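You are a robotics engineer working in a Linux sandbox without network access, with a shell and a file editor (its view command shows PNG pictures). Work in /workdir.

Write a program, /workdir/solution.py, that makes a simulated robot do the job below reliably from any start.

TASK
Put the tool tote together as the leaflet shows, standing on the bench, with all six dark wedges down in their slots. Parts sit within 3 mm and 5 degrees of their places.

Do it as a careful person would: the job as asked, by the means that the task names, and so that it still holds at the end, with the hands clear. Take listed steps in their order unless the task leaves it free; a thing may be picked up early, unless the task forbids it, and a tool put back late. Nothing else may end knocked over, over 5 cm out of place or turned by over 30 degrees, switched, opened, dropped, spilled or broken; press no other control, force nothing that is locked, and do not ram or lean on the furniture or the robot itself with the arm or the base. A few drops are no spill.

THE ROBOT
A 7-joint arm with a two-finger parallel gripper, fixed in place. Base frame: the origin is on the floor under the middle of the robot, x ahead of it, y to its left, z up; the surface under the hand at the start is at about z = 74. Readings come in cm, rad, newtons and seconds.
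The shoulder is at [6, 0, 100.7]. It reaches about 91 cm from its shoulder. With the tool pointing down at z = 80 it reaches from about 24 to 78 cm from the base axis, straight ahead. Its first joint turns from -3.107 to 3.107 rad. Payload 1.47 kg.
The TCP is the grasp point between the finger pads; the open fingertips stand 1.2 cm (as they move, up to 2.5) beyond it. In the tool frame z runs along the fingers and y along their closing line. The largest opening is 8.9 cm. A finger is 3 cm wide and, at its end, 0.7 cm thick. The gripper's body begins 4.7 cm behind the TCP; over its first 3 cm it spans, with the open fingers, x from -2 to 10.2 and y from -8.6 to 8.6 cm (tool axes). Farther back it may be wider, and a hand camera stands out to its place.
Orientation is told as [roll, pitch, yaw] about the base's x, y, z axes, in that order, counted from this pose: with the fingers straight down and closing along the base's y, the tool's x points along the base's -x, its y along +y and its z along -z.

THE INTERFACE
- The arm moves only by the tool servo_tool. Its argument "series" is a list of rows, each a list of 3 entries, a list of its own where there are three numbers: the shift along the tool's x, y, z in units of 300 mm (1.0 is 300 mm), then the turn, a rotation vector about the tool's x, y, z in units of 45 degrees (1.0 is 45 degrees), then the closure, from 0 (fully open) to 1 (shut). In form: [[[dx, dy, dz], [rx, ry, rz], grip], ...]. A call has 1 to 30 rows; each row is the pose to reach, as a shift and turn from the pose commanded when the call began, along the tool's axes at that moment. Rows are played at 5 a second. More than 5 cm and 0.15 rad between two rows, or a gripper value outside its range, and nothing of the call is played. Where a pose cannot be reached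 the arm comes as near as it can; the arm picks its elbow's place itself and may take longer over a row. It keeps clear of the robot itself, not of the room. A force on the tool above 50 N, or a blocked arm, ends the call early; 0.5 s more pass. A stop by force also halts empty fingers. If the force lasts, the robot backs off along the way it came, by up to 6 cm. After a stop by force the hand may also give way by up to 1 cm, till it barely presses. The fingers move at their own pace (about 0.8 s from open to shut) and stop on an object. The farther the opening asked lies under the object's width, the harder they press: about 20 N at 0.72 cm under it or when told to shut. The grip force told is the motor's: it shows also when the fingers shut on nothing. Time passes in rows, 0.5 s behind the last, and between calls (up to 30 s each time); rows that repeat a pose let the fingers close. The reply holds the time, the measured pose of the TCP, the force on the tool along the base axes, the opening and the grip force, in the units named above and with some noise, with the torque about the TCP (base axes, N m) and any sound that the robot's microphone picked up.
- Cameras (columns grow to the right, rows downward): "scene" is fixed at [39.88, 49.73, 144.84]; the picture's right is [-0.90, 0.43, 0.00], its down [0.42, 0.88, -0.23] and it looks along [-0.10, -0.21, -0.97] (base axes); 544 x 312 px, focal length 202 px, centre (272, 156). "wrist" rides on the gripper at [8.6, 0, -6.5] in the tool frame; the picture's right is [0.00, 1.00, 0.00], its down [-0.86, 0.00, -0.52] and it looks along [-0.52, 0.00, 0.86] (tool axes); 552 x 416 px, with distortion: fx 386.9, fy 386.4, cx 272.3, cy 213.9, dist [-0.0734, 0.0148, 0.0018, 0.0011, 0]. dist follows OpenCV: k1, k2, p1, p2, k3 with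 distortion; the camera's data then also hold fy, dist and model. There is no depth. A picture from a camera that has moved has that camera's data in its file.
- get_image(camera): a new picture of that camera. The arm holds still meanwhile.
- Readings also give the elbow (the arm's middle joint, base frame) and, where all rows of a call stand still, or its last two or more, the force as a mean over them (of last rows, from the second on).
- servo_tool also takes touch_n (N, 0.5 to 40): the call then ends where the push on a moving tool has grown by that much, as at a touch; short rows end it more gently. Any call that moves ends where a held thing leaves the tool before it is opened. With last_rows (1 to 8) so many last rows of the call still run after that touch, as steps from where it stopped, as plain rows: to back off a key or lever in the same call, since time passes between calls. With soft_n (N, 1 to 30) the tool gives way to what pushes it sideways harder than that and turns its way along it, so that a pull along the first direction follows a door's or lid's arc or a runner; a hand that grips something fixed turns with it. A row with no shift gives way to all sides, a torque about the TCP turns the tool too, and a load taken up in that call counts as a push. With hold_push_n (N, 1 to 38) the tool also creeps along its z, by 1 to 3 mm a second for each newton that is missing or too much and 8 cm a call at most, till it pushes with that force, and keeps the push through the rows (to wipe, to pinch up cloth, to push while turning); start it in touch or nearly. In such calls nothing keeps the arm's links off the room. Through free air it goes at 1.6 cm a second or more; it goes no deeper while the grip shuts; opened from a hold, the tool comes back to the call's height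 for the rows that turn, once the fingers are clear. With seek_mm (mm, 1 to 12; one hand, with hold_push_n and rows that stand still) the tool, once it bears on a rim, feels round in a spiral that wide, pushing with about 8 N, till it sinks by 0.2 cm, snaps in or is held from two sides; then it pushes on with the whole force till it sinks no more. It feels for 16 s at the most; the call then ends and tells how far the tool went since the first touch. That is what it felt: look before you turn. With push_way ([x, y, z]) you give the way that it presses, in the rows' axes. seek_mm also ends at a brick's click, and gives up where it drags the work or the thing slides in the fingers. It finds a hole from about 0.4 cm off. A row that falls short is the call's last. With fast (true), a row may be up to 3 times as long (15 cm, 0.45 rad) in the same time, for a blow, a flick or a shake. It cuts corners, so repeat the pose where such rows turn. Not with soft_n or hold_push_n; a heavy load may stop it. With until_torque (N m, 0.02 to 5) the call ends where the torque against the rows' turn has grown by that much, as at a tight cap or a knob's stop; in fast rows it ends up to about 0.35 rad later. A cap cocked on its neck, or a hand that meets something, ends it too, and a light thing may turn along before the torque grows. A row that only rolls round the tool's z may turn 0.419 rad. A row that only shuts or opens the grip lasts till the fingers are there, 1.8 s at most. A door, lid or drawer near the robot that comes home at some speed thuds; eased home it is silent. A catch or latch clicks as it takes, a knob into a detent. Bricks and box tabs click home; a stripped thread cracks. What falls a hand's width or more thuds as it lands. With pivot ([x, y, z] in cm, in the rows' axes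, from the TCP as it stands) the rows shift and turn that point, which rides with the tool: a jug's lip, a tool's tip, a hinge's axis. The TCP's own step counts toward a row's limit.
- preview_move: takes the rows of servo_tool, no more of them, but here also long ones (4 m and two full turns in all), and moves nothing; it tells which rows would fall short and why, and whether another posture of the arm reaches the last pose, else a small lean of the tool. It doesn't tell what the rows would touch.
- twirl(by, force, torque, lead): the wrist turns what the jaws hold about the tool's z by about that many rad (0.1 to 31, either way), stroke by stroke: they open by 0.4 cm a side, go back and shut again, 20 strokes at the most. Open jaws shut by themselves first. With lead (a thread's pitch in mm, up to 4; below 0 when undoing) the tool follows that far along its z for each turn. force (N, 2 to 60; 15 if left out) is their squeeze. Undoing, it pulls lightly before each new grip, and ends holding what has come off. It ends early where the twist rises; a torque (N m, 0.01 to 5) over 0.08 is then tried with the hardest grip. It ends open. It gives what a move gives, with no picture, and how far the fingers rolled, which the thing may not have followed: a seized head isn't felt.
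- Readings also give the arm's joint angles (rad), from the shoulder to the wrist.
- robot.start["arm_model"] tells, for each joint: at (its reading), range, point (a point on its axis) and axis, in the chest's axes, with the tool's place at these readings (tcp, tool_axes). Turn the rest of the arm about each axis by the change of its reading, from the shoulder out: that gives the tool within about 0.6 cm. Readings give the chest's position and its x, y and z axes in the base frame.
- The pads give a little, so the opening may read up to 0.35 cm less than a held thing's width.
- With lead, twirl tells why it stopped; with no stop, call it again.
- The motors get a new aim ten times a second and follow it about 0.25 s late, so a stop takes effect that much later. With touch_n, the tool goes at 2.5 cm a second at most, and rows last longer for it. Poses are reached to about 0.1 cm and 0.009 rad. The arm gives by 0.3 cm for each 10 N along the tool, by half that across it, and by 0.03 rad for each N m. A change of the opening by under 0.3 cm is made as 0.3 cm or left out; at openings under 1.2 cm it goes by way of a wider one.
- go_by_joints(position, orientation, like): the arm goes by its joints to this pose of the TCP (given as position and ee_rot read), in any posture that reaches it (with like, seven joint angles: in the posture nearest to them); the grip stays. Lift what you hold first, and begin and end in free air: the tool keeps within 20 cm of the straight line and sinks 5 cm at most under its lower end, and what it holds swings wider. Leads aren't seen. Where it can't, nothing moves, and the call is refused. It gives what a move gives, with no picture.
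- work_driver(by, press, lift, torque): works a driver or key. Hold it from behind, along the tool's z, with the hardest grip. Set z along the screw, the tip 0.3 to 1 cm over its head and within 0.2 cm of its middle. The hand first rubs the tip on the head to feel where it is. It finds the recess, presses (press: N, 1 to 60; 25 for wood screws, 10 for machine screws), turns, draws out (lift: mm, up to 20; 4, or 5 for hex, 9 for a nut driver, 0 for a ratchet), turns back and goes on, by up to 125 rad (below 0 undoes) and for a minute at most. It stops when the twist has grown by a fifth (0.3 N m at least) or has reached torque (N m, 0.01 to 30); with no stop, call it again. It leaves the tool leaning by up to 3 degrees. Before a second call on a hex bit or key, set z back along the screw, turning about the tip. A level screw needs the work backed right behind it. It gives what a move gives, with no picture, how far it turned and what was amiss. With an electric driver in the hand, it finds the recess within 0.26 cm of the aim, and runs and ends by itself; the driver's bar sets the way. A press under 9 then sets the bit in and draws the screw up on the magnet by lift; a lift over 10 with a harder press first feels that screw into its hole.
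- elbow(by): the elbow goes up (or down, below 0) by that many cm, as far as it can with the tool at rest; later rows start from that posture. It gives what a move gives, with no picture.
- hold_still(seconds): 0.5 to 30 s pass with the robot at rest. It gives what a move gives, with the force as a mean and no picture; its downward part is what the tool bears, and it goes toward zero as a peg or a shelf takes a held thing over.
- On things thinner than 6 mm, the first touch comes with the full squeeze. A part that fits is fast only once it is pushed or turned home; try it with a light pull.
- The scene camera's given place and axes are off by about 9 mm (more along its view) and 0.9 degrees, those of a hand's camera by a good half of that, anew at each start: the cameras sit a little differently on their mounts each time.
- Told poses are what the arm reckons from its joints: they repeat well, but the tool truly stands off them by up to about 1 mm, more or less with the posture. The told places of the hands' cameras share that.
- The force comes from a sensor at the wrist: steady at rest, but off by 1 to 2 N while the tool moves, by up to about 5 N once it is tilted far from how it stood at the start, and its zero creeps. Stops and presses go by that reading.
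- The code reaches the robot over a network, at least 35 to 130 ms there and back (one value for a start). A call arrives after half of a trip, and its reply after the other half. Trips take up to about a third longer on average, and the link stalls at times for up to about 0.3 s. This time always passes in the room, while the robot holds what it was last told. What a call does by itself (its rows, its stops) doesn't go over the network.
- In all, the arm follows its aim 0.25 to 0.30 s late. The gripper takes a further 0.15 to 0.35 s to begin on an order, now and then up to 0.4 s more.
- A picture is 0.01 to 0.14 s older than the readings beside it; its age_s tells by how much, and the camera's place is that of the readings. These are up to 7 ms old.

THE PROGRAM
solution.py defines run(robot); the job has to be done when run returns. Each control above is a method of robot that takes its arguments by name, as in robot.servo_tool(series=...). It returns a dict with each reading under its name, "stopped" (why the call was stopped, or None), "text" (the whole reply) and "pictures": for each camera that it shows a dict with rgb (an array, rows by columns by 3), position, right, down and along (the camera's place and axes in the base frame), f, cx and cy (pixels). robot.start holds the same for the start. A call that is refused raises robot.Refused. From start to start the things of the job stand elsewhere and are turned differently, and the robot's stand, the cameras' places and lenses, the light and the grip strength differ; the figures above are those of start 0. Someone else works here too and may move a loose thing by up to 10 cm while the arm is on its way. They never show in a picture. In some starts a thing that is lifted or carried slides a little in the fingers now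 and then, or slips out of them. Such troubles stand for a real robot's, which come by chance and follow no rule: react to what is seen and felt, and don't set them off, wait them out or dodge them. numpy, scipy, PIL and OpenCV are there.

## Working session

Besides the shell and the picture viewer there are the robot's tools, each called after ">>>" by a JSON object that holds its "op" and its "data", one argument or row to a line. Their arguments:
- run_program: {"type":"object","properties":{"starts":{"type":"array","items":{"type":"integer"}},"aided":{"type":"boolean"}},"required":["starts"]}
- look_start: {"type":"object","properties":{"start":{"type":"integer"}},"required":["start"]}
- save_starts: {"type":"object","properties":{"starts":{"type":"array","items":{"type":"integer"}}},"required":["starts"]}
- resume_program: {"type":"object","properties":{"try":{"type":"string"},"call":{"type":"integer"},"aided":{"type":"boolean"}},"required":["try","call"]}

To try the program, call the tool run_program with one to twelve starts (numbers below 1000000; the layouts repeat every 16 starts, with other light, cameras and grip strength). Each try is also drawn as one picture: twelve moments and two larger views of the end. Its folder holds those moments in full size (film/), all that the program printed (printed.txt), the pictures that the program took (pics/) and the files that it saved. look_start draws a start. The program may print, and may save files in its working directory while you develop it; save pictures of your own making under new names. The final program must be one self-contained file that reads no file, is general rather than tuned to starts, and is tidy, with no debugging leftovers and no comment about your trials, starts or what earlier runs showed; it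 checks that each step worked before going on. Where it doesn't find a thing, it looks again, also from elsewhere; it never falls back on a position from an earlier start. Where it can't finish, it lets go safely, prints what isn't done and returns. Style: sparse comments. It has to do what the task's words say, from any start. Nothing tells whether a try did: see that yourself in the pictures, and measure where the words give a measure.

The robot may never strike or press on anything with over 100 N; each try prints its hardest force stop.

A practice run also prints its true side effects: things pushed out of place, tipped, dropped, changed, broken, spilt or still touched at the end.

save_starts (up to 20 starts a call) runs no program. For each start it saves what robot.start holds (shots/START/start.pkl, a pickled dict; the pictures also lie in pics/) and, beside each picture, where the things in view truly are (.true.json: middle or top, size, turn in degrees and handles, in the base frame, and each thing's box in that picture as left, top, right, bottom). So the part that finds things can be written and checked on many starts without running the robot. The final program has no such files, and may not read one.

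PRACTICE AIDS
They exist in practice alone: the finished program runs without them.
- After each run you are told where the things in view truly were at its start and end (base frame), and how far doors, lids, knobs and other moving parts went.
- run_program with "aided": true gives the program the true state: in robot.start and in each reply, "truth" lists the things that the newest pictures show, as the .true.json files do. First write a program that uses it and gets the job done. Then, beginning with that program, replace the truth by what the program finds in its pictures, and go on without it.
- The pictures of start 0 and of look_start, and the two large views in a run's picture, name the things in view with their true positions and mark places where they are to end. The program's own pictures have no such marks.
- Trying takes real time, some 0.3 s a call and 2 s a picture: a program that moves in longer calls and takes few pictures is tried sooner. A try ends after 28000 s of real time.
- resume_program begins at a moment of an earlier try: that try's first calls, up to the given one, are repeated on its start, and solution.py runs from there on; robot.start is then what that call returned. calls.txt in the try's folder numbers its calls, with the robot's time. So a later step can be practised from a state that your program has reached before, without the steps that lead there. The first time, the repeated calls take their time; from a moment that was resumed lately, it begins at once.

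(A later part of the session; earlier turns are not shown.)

```bash
cd /workdir && sed -n 103,130p src/20_vision.py; cat src/30_arm.py src/40_bench.py
```

```text
    def outline(self, blocks):
        mask = np.zeros(self.size[::-1], np.uint8)
        for block in blocks:
            if carry(inv(self.T), block)[:, 2].max() > 3:
                cv2.fillConvexPoly(mask, cv2.convexHull(self.project(block)[0].round().astype(np.int32)), 1)
        return mask

    def fingers(self):
        return [] if self.opening is None else carry(self.tool, finger_blocks(self.opening, 0.15))

    def visible(self, thing, others):
        """Indices of the edge points that this picture can show."""
        shape, T, eye = thing.shape, thing.T, self.T[:3, 3]
        index = np.nonzero(norm(carry(T, shape.edges) - eye) < shape.range)[0]
        index = index[self.project(carry(T, shape.edges[index]))[1]]
        lifted = shape.edges + 0.05 * shape.outward
        if len(index):
            index = index[~hidden(shape.normals, shape.offsets, lifted[index], carry(inv(T), eye))]
        if len(index) and self.opening is not None:
            index = index[~hidden(*planes(self.fingers()), carry(T, lifted[index]), eye)]
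        ray = carry(T, shape.middle) - eye
        for other in others:
            k = np.clip((other.middle - eye) @ ray / (ray @ ray), 0, 1)
            near = norm(eye + k * ray - other.middle) < other.shape.radius + k * shape.radius + 1
            if len(index) and near and other is not thing:
                back = inv(other.T)
                index = index[~hidden(other.shape.normals, other.shape.offsets,
                                      carry(back @ T, lifted[index]), carry(back, eye))]

# ---------------------------------------------------------------- arm

DOWN = pose(np.diag([-1.0, 1.0, -1.0]))
FULL = 8.88
LOWEST, HIGHEST = np.array([[-1.5, -1.3, -1, 0.5, -1.7, 0.2, -2.65], [2.0, 1.5, 1, 3.08, 1.7, 2.7, 2.65]])


class Trouble(Exception):
    """A step went otherwise than planned."""


class Arm:
    def __init__(self, robot):
        self.robot, self.reply, self.camera = robot, robot.start, Camera()
        model = robot.start['arm_model']
        chest = pose(np.transpose(robot.start['chest axes']), robot.start['chest position'])
        self.zero, self.pivots = np.array(model['at']), carry(chest, model['point'])
        self.axes = unit(np.array(model['axis']) @ chest[:3, :3].T)
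        self.twists = [pose(np.cross(np.eye(3), axis), np.cross(pivot, axis)) * np.c_[[1, 1, 1, 0]]
                       for pivot, axis in zip(self.pivots, self.axes)]
        self.home = chest @ pose(np.transpose(model['tool_axes']), model['tcp'])
        self.shoulder = self.pivots[1]
        self.T, self.asked = self.measured, FULL

    @property
    def measured(self):
        return pose(Rotation.from_euler('xyz', self.reply['ee_rot']).as_matrix(), self.reply['position']) @ DOWN

    @property
    def opening(self):
        return self.reply['opening']

    @property
    def joints(self):
        return np.array(self.reply['joint angles'])

    def forward(self, q):
        """Tool poses, and the joints' pivots and axes, for rows of joint angles."""
        T, pivots, axes = np.tile(np.eye(4), (len(q), 1, 1)), [], []
        for pivot, axis, K, angle in zip(self.pivots, self.axes, self.twists, (q - self.zero).T[..., None, None]):
            pivots.append(T[:, :3, :3] @ pivot + T[:, :3, 3])
            axes.append(T[:, :3, :3] @ axis)
            T = T @ (np.eye(4) + np.sin(angle) * K + (1 - np.cos(angle)) * (K @ K))
        return T @ self.home, np.stack(pivots, 1), np.stack(axes, 1)

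    def solve(self, goals):
        """Joint angles with the elbow up for a stack of tool poses, and which of these are within reach."""
        goals = np.reshape(goals, (-1, 4, 4))
        azimuth = heading((goals[:, :3, 3] - 25 * goals[:, :3, 2] - self.shoulder).T)
        q = np.tile([0, 0.3, 0, 1.5, 0, 1.3, 0], (len(goals), 1))
        q[:, 0], q[:, 6] = azimuth, wrap(azimuth - heading(goals[:, :3, 0].T))
        used = [0, 1, 3, 4, 5, 6]
        for _ in range(12):
            T, pivots, axes = self.forward(q)
            error = np.c_[goals[:, :3, 3] - T[:, :3, 3], 15 * np.cross(T[:, :3, :3], goals[:, :3, :3], axis=1).sum(2)]
            reached = norm(error) < 0.03
            if reached.all():
                break
            J = np.dstack([np.cross(axes, T[:, None, :3, 3] - pivots), 30 * axes])[:, used]
            change = np.linalg.solve(J @ J.transpose(0, 2, 1) + 0.5 * np.eye(6), J @ error[..., None])[..., 0]
            q[:, used] += change / np.maximum(1, np.abs(change).max(1) / 0.6)[:, None]
            q = np.clip(q, LOWEST, HIGHEST)
        return q, reached & (norm((pivots[:, 5] - self.shoulder)[:, :2]) > 15)

    def links(self, q):
        """Points in the forearm and the wrist for rows of joint angles."""
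        pivots = self.forward(q)[1]
        return np.stack([pivots[:, 3], (pivots[:, 3] + pivots[:, 5]) / 2, pivots[:, 5], pivots[:, 6]], 1)

    def swing(self, A, B):
        """How far the hand has to turn between two poses, as its camera cannot pass on the robot's side."""
        bearings = heading((np.array([A, B])[:, :3, 3] - self.shoulder).T)
        return abs(np.subtract(*(bearings - wrap(bearings - heading(np.c_[A[:, 0], B[:, 0]])))))

    def between(self, qa, qb):
        ends = self.forward(np.array([qa, qb]))[0]
        sweep = np.abs(qb - qa)
        n = int(max(norm(ends[0, :3, 3] - ends[1, :3, 3]) / 1.8, (sweep[0] + sweep[4:].sum()) / 0.1)) + 2
        return list(self.forward(np.linspace(qa, qb, n))[0])

    def follow(self, poses, opening=None, **options):
        """Plays the poses as rows. Tells whether the last was reached with no stop."""
        if opening is not None:
            self.asked = opening
        for first in range(0, len(poses), 25):
            part = poses[first:first + 25]
            rows = [[(D[:3, 3] / 30).tolist(), (rotvec(D) / (np.pi / 4)).tolist(), 1 - self.asked / FULL]
                    for D in inv(self.T) @ np.array(part)]
            self.reply = self.robot.servo_tool(series=rows, **options)
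            self.T = part[-1]
            if self.reply['stopped'] or 'out of reach' in self.reply['text']:
                self.T = self.measured
                return False
        return True

    def move(self, goal, step=1.0, **options):
        return self.follow(line(self.T, goal, step, min(0.1, step / 12)), **options)

    def set_opening(self, opening):
        self.follow([self.T] * 3, opening)

    @property
    def felt(self):
        return np.array(self.reply.get('mean force', self.reply['ft_force']))

    def force(self):
        self.follow([self.T] * 3)
        return self.felt

    def by_joints(self, goal):
        self.reply = self.robot.go_by_joints(
            position=goal[:3, 3].tolist(), like=self.solve(goal)[0][0].tolist(),
            orientation=Rotation.from_matrix((goal @ DOWN)[:3, :3]).as_euler('xyz').tolist())
        self.T = self.measured

    def picture(self):
        return View(self.robot.get_image(camera='wrist')['pictures']['wrist'], self.camera, self.opening)


@functools.lru_cache(None)
def hand_solids(opening):
    knuckle, half = tip_reach(opening) - 5.9, max(5, opening / 2 + 4.15)
    return Solid(finger_blocks(opening)), Solid([
        box(-2, 2, -half, half, -9, knuckle), box(-3.8, 3.8, -5.2, 5.2, -15, -7.7), box(-5, 5, -5, 5, -31, -15),
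        box(6.8, 10.4, -2, 2, -8.8, -4.5), box(2, 8, -1, 1, -15, -7)])


def hand(opening):
    return hand_solids(round(float(opening), 1))


@functools.lru_cache(None)
def hand_skin(opening):
    fingers, body = hand(opening)
    return np.r_[skin_of(fingers.blocks, 1.3), skin_of(body.blocks, 2.4)]


def hand_gap(shape, T, opening, most):
    """How far the hand is from a shape at T in the tool's frame; its body keeps some more room."""
    fingers, body = hand(opening)
    return min(fingers.gap(shape, T, most), body.gap(shape, T, most + 0.4) - 0.4)


# For each shape: the axis that the jaws close along, the width there, spots for the pads to cover,
# and whether a corner of the pads may have to do, as on things that lie flat.
PADS = {
    BOTTOM: [(Y, 2.6, [(x, y, 3.3) for x in (12.5, -12.5) for y in (2.6, -2.6)], False)],
    END: [(X, 1.4, [(0, 0, 14.6), (0, 5, 7), (0, -5, 7)], False), (Z, 1.2, [(1.35, 0, 0.6), (-1.35, 0, 0.6)], True)],
    SIDE: [(Y, 1.2, [(x, 0, z) for x in (0, -1.3, 1.3, -6, 6, -8.8, 8.8) for z in (1.5, 3.9)], False),
           (Z, 5.4, [(x, 0, 2.7) for x in (0, -6, 6)], True)],
    DIVIDER: [(Y, 1.2, [(x, 0, z) for x in (0, -3.8, 3.8) for z in (1.4, 2.6)], False),
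              (Z, 4, [(x, 0, 2) for x in (0, -3.8, 3.8)], True)],
    HANDLE: [(Y, 2.4, [(x, 0, 0.8) for x in np.linspace(-12, 12, 17)], False),
             (Y, 2.4, [(0, 0, 0.8)], True), (Z, 1.6, [(x, 0, 0.8) for x in (0, -6, 6)], False)],
    WEDGE: [(Y, 2.4, [(0, 0, 3.2)], True), (X, 1.2, [(0, 0, 3.2)], True)],
}
PAD = at_height(floor_grid((-1.35, -1.1), (1.4, 2.3), 0.18), 0)[..., [0, 2, 1]].reshape(-1, 3)
FULL_BITES = [(0, bite) for bite in (1.4, 0.9, 0.55, 0.3, 0.1)]
CORNER_BITES = list(itertools.product((0, -0.6, 0.6, -0.9, 0.9, -1.2, 1.2), (1.2, 0.8, 0.4, 0.25, 0.1, -0.05, -0.2)))


class Grasps:
    """The ways to hold a shape: tool poses in its frame, with their widths and the pads' area on it.

    Those of a family differ only in how much of the pads they use.
    """

    def __init__(self, shape):
        turns, found, families = np.linspace(0, 2 * np.pi, 48 if shape is WEDGE else 24, endpoint=False), [], {}
        for (axis, width, spots, corner), sign, turn in itertools.product(PADS[shape], (1, -1), turns):
            ahead = carry(spin(turn * axis), np.roll(axis, 1))
            R = np.c_[np.cross(sign * axis, ahead), sign * axis, ahead]
            for spot, (aside, bite) in itertools.product(spots, CORNER_BITES if corner else FULL_BITES):
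                G = pose(R, spot) @ shift(aside, 0, bite - 2.35)
                area = 0.18 ** 2 * min(shape.inside(carry(G, PAD + y * (width / 2 - 0.1) * Y)).sum() for y in (1, -1))
                if (area > (0.5 if corner else 1.2) and hand(width)[1].gap(shape, inv(G), 0.4) >= 0.4
                        and hand(width + 0.4)[0].gap(shape, inv(G), 0.1) >= 0.1):
                    found.append((G, width, area, families.setdefault((width, sign, turn, spot), len(families))))
        self.G, self.width, self.area, self.family = map(np.array, zip(*found))


grasps_of = functools.lru_cache(None)(Grasps)

# ---------------------------------------------------------------- the bench

class Chart:
    """A figure for each spot of the ground round the robot."""
    CELL, LOW = 0.5, -130
    SPOTS = floor_grid((LOW, LOW), (-LOW, -LOW), CELL)

    def __init__(self, values):
        self.values = values

    @classmethod
    def cells(cls, points):
        return np.clip(((points[..., :2] - cls.LOW) / cls.CELL + 0.5).astype(int), 0, len(cls.SPOTS) - 1)

    @classmethod
    def covered(cls, outlines):
        image = np.zeros(cls.SPOTS.shape[:2], np.uint8)
        for points in outlines:
            cv2.fillConvexPoly(image, cv2.convexHull(cls.cells(points).astype(np.int32)), 1)
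        return image

    @classmethod
    def distances(cls, covered):
        return cls(cv2.distanceTransform(1 - covered, cv2.DIST_L2, 5) * cls.CELL)

    def __call__(self, points):
        cells = self.cells(points)
        return self.values[cells[..., 1], cells[..., 0]]


def cheapest_way(rates, places, first, last):
    """The cheapest chain of neighbouring cells in a grid, given each cell's place and its cost per cm."""
    cells, edges = np.arange(rates.size).reshape(rates.shape), []
    rates, places = rates.ravel(), places.reshape(rates.size, -1)
    for step in list(itertools.product((-1, 0, 1), repeat=3))[:13]:
        a, b = (cells[tuple(slice(max(0, k), n + min(0, k)) for k, n in zip(sign * np.array(step), cells.shape))].ravel()
                for sign in (1, -1))
        off = places[a] - places[b]
        costs = (norm(off[:, :-1]) + np.abs(off[:, -1]) + 0.01) * (rates[a] + rates[b])
        edges.append(np.c_[costs, a, b][costs < np.inf])
    costs, a, b = np.concatenate(edges).T
    graph = coo_matrix((costs, (a.astype(int), b.astype(int))), (rates.size,) * 2)
    towards, chain = csgraph.dijkstra(graph, False, cells[last], True)[1], [cells[first]]
    while towards[chain[-1]] >= 0:
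        chain.append(towards[chain[-1]])
    return [np.unravel_index(cell, cells.shape) for cell in chain] if chain[-1] == cells[last] else None


class Bench:
    """Knows what stands where, and how to get about and look without touching it."""

    def __init__(self, robot):
        self.arm = Arm(robot)
        self.things, self.level, self.floor = [], 74.0, 0.0
        self.bottom = self.outline = self.square = self.ahead = self.visited = self.fence = None
        self.held = self.hold = self.first_hold = self.width = None

    def of(self, shape):
        return [thing for thing in self.things if thing.shape is shape]

    def set_outline(self, points, ahead):
        """The bench reaches at least as far as these points; the key stand lies along its edge."""
        self.square = spin(heading(self.of(STAND)[0].T[:, 0]) * Z) if self.of(STAND) else np.eye(4)
        local = carry(inv(self.square), points)
        rectangle = carry(self.square, box(*np.c_[local.min(0), local.max(0)].ravel()))
        self.outline, self.ahead, self.visited = rectangle if self.of(STAND) else points, ahead[:2], self.arm.shoulder[None, :2]
        self.widen_fence(points)

    def widen_fence(self, points):
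        """The hand keeps off the rack on the right and the wall behind, by staying near where things have stood."""
        left, rays = self.ahead[::-1] * [-1, 1], unit(points - self.arm.shoulder)[:, :2]
        k = np.arctan2(rays @ left, rays @ self.ahead).argmin()
        self.visited = np.r_[self.visited, points[:, :2], points[:, :2] + 20 * left, [points[k, :2] + 18 * rays[k]]]
        self.fence = ConvexHull(self.visited).equations

    def beyond_fence(self, points):
        return (points[..., :2] @ self.fence[:, :2].T + self.fence[:, 2]).max(-1)

    def room(self, T, opening, most=2.0, floor=0.0):
        """The least gap round the hand at T and what it holds."""
        points = carry(T, np.concatenate([solid.hull for solid in hand(opening)]))
        least = min(points[:, 2].min() - self.level - floor, 11.5 - self.beyond_fence(points).max(), most)
        if self.held:
            least = min(least, carry(T @ self.hold, self.held.shape.hull)[:, 2].min() - self.level + 0.6)
        for thing in self.things:
            if thing is not self.held:
                there = inv(T) @ thing.T
                least = min(least, hand_gap(thing.shape, there, opening, most))
                if self.held:
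                    least = min(least, self.held.shape.gap(thing.shape, inv(self.hold) @ there, most))
        return least

    def relief(self, things, margin):
        """How high a point has to be to clear these things by a margin; beyond the fence no height will do."""
        heights = np.zeros(Chart.SPOTS.shape[:2], np.float32)
        for skin in (thing.skin for thing in things):
            np.maximum.at(heights, tuple(Chart.cells(skin).T[::-1]), skin[:, 2] + margin)
        size = 2 * round(margin / Chart.CELL) + 1
        heights = cv2.dilate(heights, cv2.getStructuringElement(cv2.MORPH_ELLIPSE, (size, size)))
        return Chart(np.where(Chart.distances(Chart.covered([self.visited])).values < 10, heights, 999))

    def low_way(self, goal, opening, headway):
        """Poses that carry what is held low over the bare bench, and round other things or this high over them; or None.

        The way is sought over the tool's turn, and its distance and bearing from the robot.
        """
        arm, others = self.arm, [thing for thing in self.things if thing is not self.held]
        centre, ends = arm.shoulder * [1, 1, 0], np.array([arm.T, goal])
        stages = arm.forward(np.linspace(*arm.solve(ends)[0], 120))[0]
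        stages[[0, -1]] = ends
        stages = np.array([pose((spin(-heading(T[:3, 3] - centre) * Z) @ T)[:3, :3]) for T in stages])
        turned = np.cumsum([0] + [norm(rotvec(inv(A) @ B)) + 1e-6 for A, B in zip(stages, stages[1:])])
        picked = np.searchsorted(turned, np.linspace(0, turned[-1], int(turned[-1] / 0.17) + 2))
        end_radii, end_bearings = norm((ends[:, :3, 3] - centre)[:, :2]), heading((ends[:, :3, 3] - centre).T)
        radii, levels = np.union1d(np.arange(22, 80, 2), end_radii), self.level + np.arange(3, 46, 3.0)
        bearings = np.union1d(np.arange(end_bearings.min() - 0.4, end_bearings.max() + 0.4, 0.04), end_bearings)
        turns = np.array([spin(bearing * Z) for bearing in bearings])
        spots = centre + radii[:, None, None] * turns[:, :3, 0]
        reliefs = {margin: self.relief(others, margin) for margin in (1.0, 2.5)}
        nearness = 1 - Chart.distances(Chart.covered(thing.corners for thing in others)).values / 6
        beyond = Chart.distances(Chart.covered([self.outline])).values / 4
        harm = Chart(4 * nearness.clip(0) + 10 * beyond.clip(None, 1))
        rates, places = [], []
        for stage, angle in zip(stages[picked], turned[picked]):
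            thing = underside(carry(stage @ self.hold, self.held.shape.skin), 1.5)
            points = np.r_[thing, underside(carry(stage, hand_skin(round(opening, 1))), 1.5)]
            points, sag = spots[:, :, None] + points @ turns[:, :3, :3].transpose(0, 2, 1), -thing[:, 2].min()
            at_end = np.any([(norm((spots - T[:3, 3])[..., :2]) < 5) & (abs(angle - own) < 0.1)
                             for T, own in zip(ends, turned[[0, -1]])], 0)
            carried = np.arange(points.shape[2]) < len(thing)
            z = np.where(at_end, *((relief(points) - points[..., 2] + carried * max(0, headway - margin)).max(2)
                                   for margin, relief in reliefs.items()))
            z = z.clip(self.level + 2 - points[0, 0, :, 2].min())
            reached = arm.solve([shift(centre + r * X + level * Z) @ stage for r in radii for level in levels])[1]
            options = np.where(reached.reshape(len(radii), 1, -1) & (levels > z[..., None] - 1.5), levels, np.inf).min(2)
            z = np.where(options < z + 1.5, z, options)
            drop = z - sag - self.level
            rates.append(1 + 0.3 * drop + (0.01 + harm(points[:, :, :len(thing)]).max(2)) * (1 + drop / 10))
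            places.append(np.dstack([np.full(z.shape, 11 * angle), spots[..., :2], z.clip(None, 999)]))
        places = np.array(places)
        chain = cheapest_way(np.array(rates), places, *(
            (s, np.searchsorted(radii, r), np.searchsorted(bearings, b)) for s, r, b in zip((0, -1), end_radii, end_bearings)))
        if chain is None:
            return None
        stops, way = [shift(places[cell][1:]) @ turns[cell[2]] @ stages[picked[cell[0]]] for cell in chain], [arm.T]
        for A, B in zip([arm.T] + stops, stops + [goal]):
            top = max(A[2, 3], B[2, 3])
            for T in shift((top - A[2, 3]) * Z) @ A, shift((top - B[2, 3]) * Z) @ B, B:
                way += line(way[-1], T, 0.25, 0.02) if np.abs(T - way[-1]).max() > 0.01 else []
        way = way[::5] + [goal]
        way[1:-1] = [blend(B, blend(A, C, 0.5), 0.5) for A, B, C in zip(way, way[1:], way[2:])]
        return way[1:]

    def raised(self, T, z, opening, tight):
        """A pose about over T at this height with a clear way between the two, and its joint angles."""
        inward, rise = unit((self.arm.shoulder - T[:3, 3]) * [1, 1, 0]), max(0, z - T[2, 3])
        back = -T[:3, 2] * [1, 1, 0] * min(rise, 8) / max(0.5, -T[2, 2])
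        for lean in 0, back, 5 * np.cross(Z, inward), 5 * np.cross(inward, Z):
            options = np.array([shift(k * inward + lean + rise * Z) @ T for k in (0, 1, 2, 4, 7, 11, 16, -5, -10)])
            q, reached = self.arm.solve(options)
            top = options[reached.argmax()]
            if reached.any() and all(self.room(P, opening, 0.7) > tight for P in line(T, top, 1.5)):
                return top, q[reached.argmax()]

    def route(self, goal, opening):
        """The lowest clear way, in two parts: up and across by the joints, then down."""
        here = self.arm.T
        tight = min(self.room(here, opening), max(self.room(goal, opening), -0.1), 0.7) - 0.15
        off = goal[:3, 3] - here[:3, 3]
        if (norm(off) < 5 or norm(off[:2]) < 2) and norm(rotvec(inv(here) @ goal)) < 0.3:
            if all(self.room(T, opening, 0.7) > tight for T in line(here, goal)):
                return [], line(here, goal)
        for headway in (2.5 if self.held.shape is WEDGE else 4.0, 1.0) if self.held else ():
            way = self.low_way(goal, opening, headway)
            if way and self.arm.solve(way)[1].all() and all(self.room(T, opening, 0.7) > tight for T in way):
                down = 1 + sum(1 for _ in itertools.takewhile(lambda T: norm((T - goal)[:2, 3]) < 0.3, way[-2::-1]))
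                return way[:-down], way[-down:]
        for start in self.ways_out(opening, tight):
            for z in min(here[2, 3], goal[2, 3]) + np.array([0, 1.5, 3, 5, 7, 10, 13, 16, 20, 24, 29, 35]):
                tops = self.raised(start, z, opening, tight), self.raised(goal, z, opening, tight)
                if None in tops:
                    continue
                (A, qa), (B, qb) = tops
                across = self.arm.between(qa, qb)[1:-1] + [B]
                if all(self.room(T, opening, 1.3, self.floor) > 1.2 for T in across[::-1]):
                    out = [] if start is here else line(here, start, 0.5)
                    return out + line(start, A, 1.5) + [A] + across + [B], line(B, goal, 1.5)
        raise Trouble('no clear way')

    def ways_out(self, opening, tight):
        """Where the hand may begin to rise: where it is, or after a small step out from under something."""
        here = self.arm.T
        yield here
        steps = [size * np.r_[np.cos(turn), np.sin(turn), 0.1] for size in (1.5, 4, 8) for turn in np.arange(8) * np.pi / 4]
        starts = (shift(step) @ here for step in [-4 * here[:3, 2], *steps])
        yield from itertools.islice((
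            start for start in starts if self.arm.solve(start)[1][0]
            and all(self.room(T, opening, 0.7) > tight for T in line(here, start, 0.5))
            and self.raised(start, self.level + 24, opening, tight)), 2)

    def go(self, poses, opening=None, **options):
        """Follows the poses, minding that what is held stays in the fingers."""
        done = self.arm.follow(poses, opening, **options)
        if self.held:
            self.held.T = self.arm.T @ self.hold
            if not done:
                self.arm.force()
            if self.arm.opening < self.width - 0.55:
                thing, self.held = self.held, None
                thing.T = self.arm.measured @ self.hold
                thing.T, thing.lost = shift((self.level - thing.corners[:, 2].min()) * Z) @ thing.T, True
                self.arm.move(shift(3 * Z) @ self.arm.T, touch_n=8)
                raise Trouble(f'the {thing.shape.name} slipped out')
        return done

    def travel(self, goal, opening=None, descend=True):
        arm = self.arm
        if not self.held and abs(arm.joints[2]) > 0.35 and self.room(arm.T, arm.opening, 4) > 3.5:
            arm.by_joints(arm.T)
        across, down = self.route(goal, max(arm.opening, opening or 0))
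        if self.floor:
            across, down = across + down, []
        if not self.go(across, opening) or not self.go(down if descend else [], opening, touch_n=12):
            self.go(line(arm.T, shift(2 * Z) @ arm.T))
            raise Trouble('stopped on the way')
        if norm((arm.measured - arm.T)[:3, 3]) > 0.2:
            arm.T = arm.measured

    def rise(self, z):
        """Goes about straight up to this height, if the way is clear."""
        T, opening = self.arm.T, self.arm.opening
        raised = self.raised(T, z, opening, min(self.room(T, opening), 0.7) - 0.15)
        if raised:
            self.go(line(T, raised[0], 1.5), touch_n=12)

    def viewpoint(self, target, distance, azimuth, slant=0.55):
        """A free tool pose from which the camera looks at the target, about as asked."""
        asked = np.array(list(itertools.product(np.arange(-7, 9) * np.pi / 8, (0.1, 0.32, 0.55, 0.8), (1, 1.2, 1.5))))
        asked = asked[np.argsort(np.abs(asked[:, 0]) + 2 * np.abs(asked[:, 1] - slant) + 2 * asked[:, 2])]
        poses = np.array([shift(target) @ spin((azimuth + turn) * Z) @ DOWN @ spin((tilt - 0.544) * -Y)
                          @ pose(CAMERA[:3, :3]) @ shift(0, 0, -distance * far) @ inv(CAMERA)
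                          for turn, tilt, far in asked])
        for T in poses[self.arm.solve(poses)[1]]:
            eye = (T @ CAMERA)[:3, 3]
            spots = target + np.outer(np.linspace(0.2, 1, 40), eye - target)
            if self.room(T, FULL, 2, self.floor) > 1.5 and all(
                    t.lost or t is self.held or t.shape.distance(carry(inv(t.T), spots)).min() > 0.3
                    for t in self.things):
                return T

    def view(self, target, distance, azimuth, slant=0.55):
        T = self.viewpoint(np.asarray(target, float), distance, azimuth, slant)
        if T is None:
            return []
        self.travel(T, FULL)
        return [self.arm.picture()]
```

```bash
cd /workdir && cat src/45_lookout.py
```

```text
# ---------------------------------------------------------------- finding things

STOCK = {BOTTOM: 1, LEAFLET: 1, END: 2, SIDE: 2, STAND: 1, HANDLE: 1, DIVIDER: 2, WEDGE: 6}
# Spots to look at (ahead of the bottom and to its left), with the view's azimuth and slant.
FIRST_TOUR = [(12, -12, -0.8, 0.8), (12, -36, -1.0, 0.55), (-2, -40, -1.9, 0.1), (-10, -26, -2.4, 0.32),
              (0, 0, -1.9, 0.55), (-8, 0, 3.1, 0.1), (0, 0, 1.9, 0.55), (-12, 28, 2.4, 0.32), (0, 34, 1.6, 0.1),
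              (10, 28, 1.0, 0.55), (10, 10, 0.8, 0.8)]
SECOND_TOUR = [(-22, 30, 2.4, 0.55), (-24, -5, 3.1, 0.32), (-14, -45, -1.9, 0.55), (5, -52, -1.2, 0.55)]
THIRD_TOUR = [(24, -30, -0.6, 0.55), (22, 0, 0.4, 0.32), (20, 25, 0.8, 0.55), (-5, 42, 1.6, 0.55), (0, 0, 2.4, 0.1)]

# How far things may be from where they are thought to be: three shifts and three turns.
AT_REST = np.array([0.1, 0.1, 0.005, 0.0003, 0.0003, 0.02])
AS_A_WHOLE = np.array([0.3, 0.3, 0.03, 0.0007, 0.0007, 0.03])
IN_PLAY = np.array([0.02, 0.02, 0.002, 0.0002, 0.001, 0.003])
IN_HAND = np.array([0.05, 0.02, 0.03, 0.003, 0.005, 0.003])
JUST_TAKEN = np.array([0.05, 0.02, 0.001, 0.003, 0.0001, 0.003])
SAGGED = np.array([0.001, 0.02, 1.5, 0.003, 0.0001, 0.003])
SWUNG = np.array([0.001, 0.02, 0.001, 0.003, 0.4, 0.003])
KNOCKED = np.array([1.5, 0.02, 1.5, 0.003, 0.4, 0.003])
ANYHOW = np.array([0.3, 0.3, 0.3, 0.05, 0.05, 0.05])
PAD_RADIUS = 2.1  # how far out the pads' friction acts against a turn
NEAR = (6, 6, 5, 4, 3, 2, 2)


def levelled(T, z):
    return shift(*T[:2, 3], z) @ spin(heading(T[:3, 0]) * Z)


def between_pads(hold, before):
    """The new hold, freed of those changes that the pads do not allow."""
    off = hold @ inv(before)
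    return shift(off[:3, 3] * [1, 0, 1]) @ spin(rotvec(off) * Y) @ before


def best_of(fits):
    return max(fits, key=lambda fit: fit.merit)


class Lookout(Bench):
    """Finds the things on the bench and keeps track of them."""
    tote_seen = False

    def rough_bottom(self):
        view = View(self.arm.robot.get_image(camera='scene')['pictures']['scene'], Camera())
        grid = floor_grid((15, -60), (90, 80), 0.7)
        uv, framed = view.project(at_height(grid, self.level))
        near = np.abs(norm(grid - self.arm.shoulder[:2]) - 54) < 26
        view.camera.bench = bench_colour(sample(view.colour, uv)[framed & near])
        evidence = evidence_for(BOTTOM, [view], [], grid, self.level)
        T = template_peaks(BOTTOM, BOTTOM.rests[0], evidence, grid, near, 1)[0][1]
        return self.facing(shift(0, 0, self.level) @ T)

    def facing(self, T):
        """The bottom's pose, turned so that x points away from the robot."""
        away = T[:2, 1] @ (T[:3, 3] - self.arm.shoulder)[:2] > 0
        return T @ spin((QUARTER if away else -QUARTER) * Z)

    def tour(self, frame, stops):
        return [view for u, v, azimuth, slant in stops
                for view in self.view(carry(frame, [u, v, 0]), 42, heading(frame[:, 0]) + azimuth, slant)]

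    def find_bottom(self, frame, views):
        grid = carry(frame, at_height(floor_grid((-15, -30), (15, 30), 1.0), 0))
        colours = [sample(view.colour, uv)[framed] for view in views for uv, framed in [view.project(grid)]]
        self.arm.camera.bench = bench_colour(np.concatenate(colours))
        for fit in search(BOTTOM, views, [], frame[:3, 3], 35, BOTTOM.rests):
            bottom = Thing(BOTTOM, fit.T)
            self.arm.camera.offset = np.eye(4)
            rise = calibrate(self.arm.camera, [bottom], views, WIDE)
            if Fit([bottom], views, [], spans=(2, 2)).score > 0.55:
                self.level += rise
                return bottom
        self.arm.camera.offset = np.eye(4)

    def hunt(self, shape, views, find):
        """The pose of one more thing of this shape among the fits that find(views) gives, or None.

        Doubtful finds get a closer look.
        """
        for k in range(4):
            fits = find(views)
            top = max((fit.score for fit in fits), default=0)
            if top < (0.35 if k < 3 else 0.55):
                return None
            fit = best_of(fit for fit in fits if fit.score > top - 0.08)
            if k == 3 or (fit.score > 0.72 and fit.count > 8 * shape.radius + 40):
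                return fit.T
            middle = carry(fit.T, shape.middle)
            views += self.view(middle, 36, heading(middle - self.arm.shoulder) + (1.6, -1.6, 0)[k], 0.2)

    def take_stock(self, frame, views, any_way_up):
        spot = carry(frame, (0, -5, 0))
        for shape, number in STOCK.items():
            rests = shape.rests if any_way_up else shape.rests[:1]
            while len(self.of(shape)) < number:
                T = leaflet_pose(views, frame) if shape is LEAFLET else self.hunt(
                    shape, views, lambda views: search(shape, views, self.things, spot, 62, rests))
                if T is None:
                    break
                self.things.append(Thing(shape, T))
        return len(self.things) == sum(STOCK.values())

    def survey(self):
        arm, bottom, views = self.arm, None, []
        self.floor = 27
        arm.move(shift(0, 0, max(0, self.level + 33 - arm.T[2, 3])) @ arm.T, 2)
        for _ in range(3):
            frame = self.rough_bottom()
            outward = unit((frame[:3, 3] - arm.shoulder) * [1, 1, 0])
            arm.by_joints(shift(*(arm.shoulder + 42 * outward)[:2], self.level + 35)
                          @ spin((heading(outward) - 0.9) * Z) @ DOWN)
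            self.set_outline(carry(frame, box(-14, 14, -30, 28, 0, 0)), frame[:, 0])
            views += self.tour(frame, FIRST_TOUR)
            bottom = self.find_bottom(frame, views)
            if bottom:
                break
        else:
            raise Trouble('the bottom is not to be seen')
        self.bottom, self.things = bottom, [bottom]
        frame = self.facing(bottom.T)
        for later, stops in enumerate(([], SECOND_TOUR, THIRD_TOUR)):
            views += self.tour(frame, stops)
            if self.take_stock(frame, views, later == 2):
                break
        parts = [thing for thing in self.things if thing.shape is not LEAFLET]
        self.level += calibrate(arm.camera, parts, views, (4, 3, 2, 2))
        self.set_outline(self.corners(), frame[:, 0])
        self.floor = 0

    def corners(self):
        return np.concatenate([thing.corners for thing in self.things])

    def find_missing(self):
        frame, self.floor = self.facing(self.bottom.T), 18
        views = self.tour(frame, THIRD_TOUR + SECOND_TOUR[::-1] + FIRST_TOUR)
        self.take_stock(frame, views, False) or self.take_stock(frame, views, True)
        self.widen_fence(self.corners())
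        self.floor = 0

    def tote(self):
        return [thing for thing in self.things if thing.seat or thing is self.bottom]

    def move_tote(self, move):
        for thing in self.tote():
            thing.T = rigid(move @ thing.T)

    def refit(self, things, views, close, far):
        """Fits things near where they were, and farther off if they are not seen there."""
        fit = Fit(things, views, self.things, close, spans=NEAR)
        if fit.score < 0.65 and fit.count > 8:
            wide = Fit(things, views, self.things, far, spans=WIDE)
            if wide.score > max(fit.score + 0.12, 0.5) and wide.total > 1.1 * fit.total:
                return wide
        return fit

    def pads_frame(self, tool):
        """The middle of the pads' patch on the held thing, with y across the pads and z upward between them."""
        pad, closing = carry(tool, PAD), tool[:3, 1]
        depths = self.held.shape.distance(carry(inv(self.held.T), pad))
        up = unit(Z - closing[2] * closing)
        return pose(np.c_[np.cross(closing, up), closing, up], pad[depths <= max(0, depths.min())].mean(0))

    def track_held(self, view, just_taken=False):
        """Follows the held thing. Its weight may draw it down between the pads, and swing it if it is held off centre.

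        A board is seen edge on, which tells little of its pitch: so it is taken to move in this way only.
        """
        thing, others = self.held, [other for other in self.things if other is not self.held]
        thing.T = view.tool @ self.first_hold
        pads = self.pads_frame(view.tool)
        lever = carry(inv(pads), thing.middle)[0]
        bite = carry(inv(pads), thing.corners)[:, 2].max() - carry(inv(pads) @ view.tool, PAD)[:, 2].min()
        swings = abs(lever) > 0.4
        pivot = pads @ shift(-PAD_RADIUS ** 2 / lever * X) if swings else pads

        def fitted(spread, about, spans, move=np.eye(4)):
            return Fit([Thing(thing.shape, about @ move @ inv(about) @ thing.T)], [view], others, spread, about, spans)

        def slid(sag, spans):
            move = spin(sag / carry(inv(pivot), thing.middle)[0] * Y) if swings else shift(-sag * Z)
            return fitted(SWUNG if swings else SAGGED, pivot, spans, move)

        if thing.shape in (SIDE, DIVIDER) and self.width < 2:
            fit = first = fitted(JUST_TAKEN, pads, NEAR) if just_taken else slid(0, NEAR)
        else:
            fit = first = fitted(IN_HAND, pads, NEAR)
        if fit.score < 0.85 and not just_taken:
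            sunk = [slid(sag, WIDE[3:]) for sag in np.arange(0, min(bite, 3.6) + abs(lever) / 2, 0.45)]
            fit = best_of([fit] + [other for other in sunk if other.score > 0.5 and other.merit > 1.2 * fit.merit
                                   and carry(other.T, thing.shape.middle)[2] < thing.middle[2] - 0.1])
        if fit.score < 0.55 and thing.shape is not WEDGE:
            knocked = [fitted(KNOCKED, pads, WIDE[2:], shift(-sag * Z) @ spin(turn * Y))
                       for sag in np.arange(0, min(bite, 3.6), 1.2) for turn in (0, -0.25, 0.25)]
            fit = best_of([fit] + [other for other in knocked if other.score > 0.66 and other.merit > 1.3 * fit.merit])
        if fit.score > 0.35:
            self.hold = inv(view.tool) @ fit.T
            if just_taken or fit is not first or norm(carry(fit.T, thing.shape.hull) - thing.corners).max() > 0.25:
                self.first_hold = between_pads(self.hold, self.first_hold)
        thing.T = view.tool @ self.hold

    def lean_ends(self, angle):
        for end in self.tote():
            if end.shape is END:
                upright = levelled(end.T, self.bottom.T[2, 3])
                end.T = spin_about(upright[:3, 3], angle * self.bottom.T[:3, 1]) @ upright

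    def track_tote(self, views):
        """Follows the tote as a whole, then each part in its play. The bar can make the ends lean."""
        bottom, fits = self.bottom, {}
        self.move_tote(levelled(bottom.T, self.level) @ inv(bottom.T))
        for lean in (0, 0.022, -0.022, 0.045, -0.045) if len(self.tote()) > 10 else (0,):
            self.lean_ends(lean)
            fits[lean] = self.refit(self.tote(), views, AS_A_WHOLE, ON_BENCH)
            if fits[0].score > 0.75 or fits[0].count < 50:
                break
        lean = max(fits, key=lambda lean: fits[lean].merit)
        fit = fits[lean]
        self.lean_ends(lean)
        self.tote_seen = fit.count > 50 and fit.score > 0.45
        if self.tote_seen:
            self.move_tote(fit.move)
            for thing in self.tote():
                fit = Fit([thing], views, self.things, IN_PLAY, thing.T, (4, 3, 2, 2))
                if fit.count > 25 and fit.score > 0.5:
                    thing.T = fit.T
        elif fit.count > 150 and fit.score < 0.35:
            bottom.lost = True

    def review(self, views):
        """Brings all that the pictures show up to date."""
        self.track_tote(views)
        for thing in self.things:
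            if thing not in [self.held, *self.tote()] and thing.shape is not LEAFLET and not thing.lost:
                at_rest = abs(thing.corners[:, 2].min() - self.level) < 0.5 and any(
                    np.abs((rest @ twin)[2, :3] - thing.T[2, :3]).max() < 0.02
                    for rest in thing.shape.rests for twin in thing.shape.twins)
                fit = self.refit([thing], views, *((AT_REST, ON_BENCH) if at_rest else (ANYHOW / 5, ANYHOW)))
                if fit.count > 15 and fit.score > 0.6:
                    thing.T = fit.T
                elif fit.count > 25 + 3 * thing.shape.radius and fit.score < 0.3:
                    thing.lost = True

    def look(self, just_taken=False):
        view = self.arm.picture()
        if self.held:
            self.track_held(view, just_taken)
        self.review([view])
        return view

    def tote_candidates(self, spot, radius, views):
        """Fits of the tote as far as it is built, standing within radius of a spot."""
        bottom, tote = self.bottom, self.tote()
        others = [other for other in self.things if other not in tote and not other.lost]
        body = Solid(np.concatenate([carry(inv(bottom.T) @ part.T, part.shape.blocks) for part in tote]))
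        body.twins = BOTTOM.twins[:1]
        grid = floor_grid(spot[:2] - radius - 20, spot[:2] + radius + 20, 0.5)
        woods = [evidence_for(shape, views, others, grid, self.level) for shape in {part.shape for part in tote} - {SIDE, HANDLE}]
        peaks = template_peaks(body, np.eye(4), lambda z: np.minimum(1, sum(wood(z) for wood in woods)), grid,
                               norm(grid - spot[:2]) < radius, 4)
        moves = [max((shift(self.level * Z) @ T @ twin @ inv(bottom.T) for twin in BOTTOM.twins), key=np.trace) for _, T in peaks]
        return [Fit([Thing(part.shape, move @ part.T) for part in tote], views, others, spans=WIDE[:4] + WIDE)
                for move in moves]

    def candidates(self, shape, guesses, spot, radius, views):
        """Fits of the shape at some guessed poses, on the bench round a spot, and failing these, anywhere near it."""
        if shape is BOTTOM:
            return self.tote_candidates(spot, radius, views)
        others = [other for other in self.things if not other.lost]

        def fitted(poses):
            fits = (Fit([Thing(shape, T)], views, others, ANYHOW, shift(carry(T, shape.middle)), WIDE) for T in poses)
            return [fit for fit in fits if fit.count > 20 and carry(fit.T, shape.hull)[:, 2].min() > self.level - 0.3
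                    and all(overlap(shape, fit.T, other) < 0.25 for other in others)]

        fits = search(shape, views, others, spot, radius, shape.rests) + fitted(guesses)
        if radius < 30 and all(fit.score < 0.75 for fit in fits):
            poses = tumbled_poses(shape, views, others, spot, min(radius, 18))
            flips = [spin_about(shape.middle, np.pi * axis) for axis in (X, Y, Z) if len(shape.twins) < 4]
            fits += fitted(poses + [T @ flip for T in poses[:1] for flip in flips])
        return fits

    def find_tote_from_above(self):
        """With something in the hand, only a look from higher up is to be had."""
        self.rise(self.arm.T[2, 3] + 12)
        fit = best_of(self.tote_candidates(self.bottom.middle, 15, [self.look()]))
        if fit.score > 0.55 and fit.count > 80:
            self.move_tote(fit.T @ inv(self.bottom.T))
            self.bottom.lost = False

    def find_again(self, thing, guesses):
        """Looks for a lost thing in ever wider circles. Returns the pictures."""
        spot, views = np.r_[thing.middle[:2], self.level], []
        azimuth, frame = heading(spot - self.arm.shoulder), self.facing(self.bottom.T)
        guesses, self.floor = [T for T in [thing.T, *guesses] if norm(T[:3, 3] - spot) < 30], 18
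        try:
            for radius, turns in ((15, (1.5, -1.5, 0)), (28, (2.4, -2.4, 0.7)), (70, ())):
                for turn in turns:
                    views += self.view(spot + 2 * Z, 34 if radius < 20 else 44, azimuth + turn, 0.45)
                if not turns:
                    views += self.tour(frame, FIRST_TOUR + SECOND_TOUR)
                T = self.hunt(thing.shape, views, functools.partial(self.candidates, thing.shape, guesses, spot, radius))
                if T is not None:
                    break
            else:
                raise Trouble(f'a {thing.shape.name} is not to be seen')
        finally:
            self.floor = 0
        if thing is self.bottom:
            self.move_tote(T @ inv(thing.T))
        else:
            thing.T = T
        thing.lost = False
        self.widen_fence(thing.corners)
        return views
```

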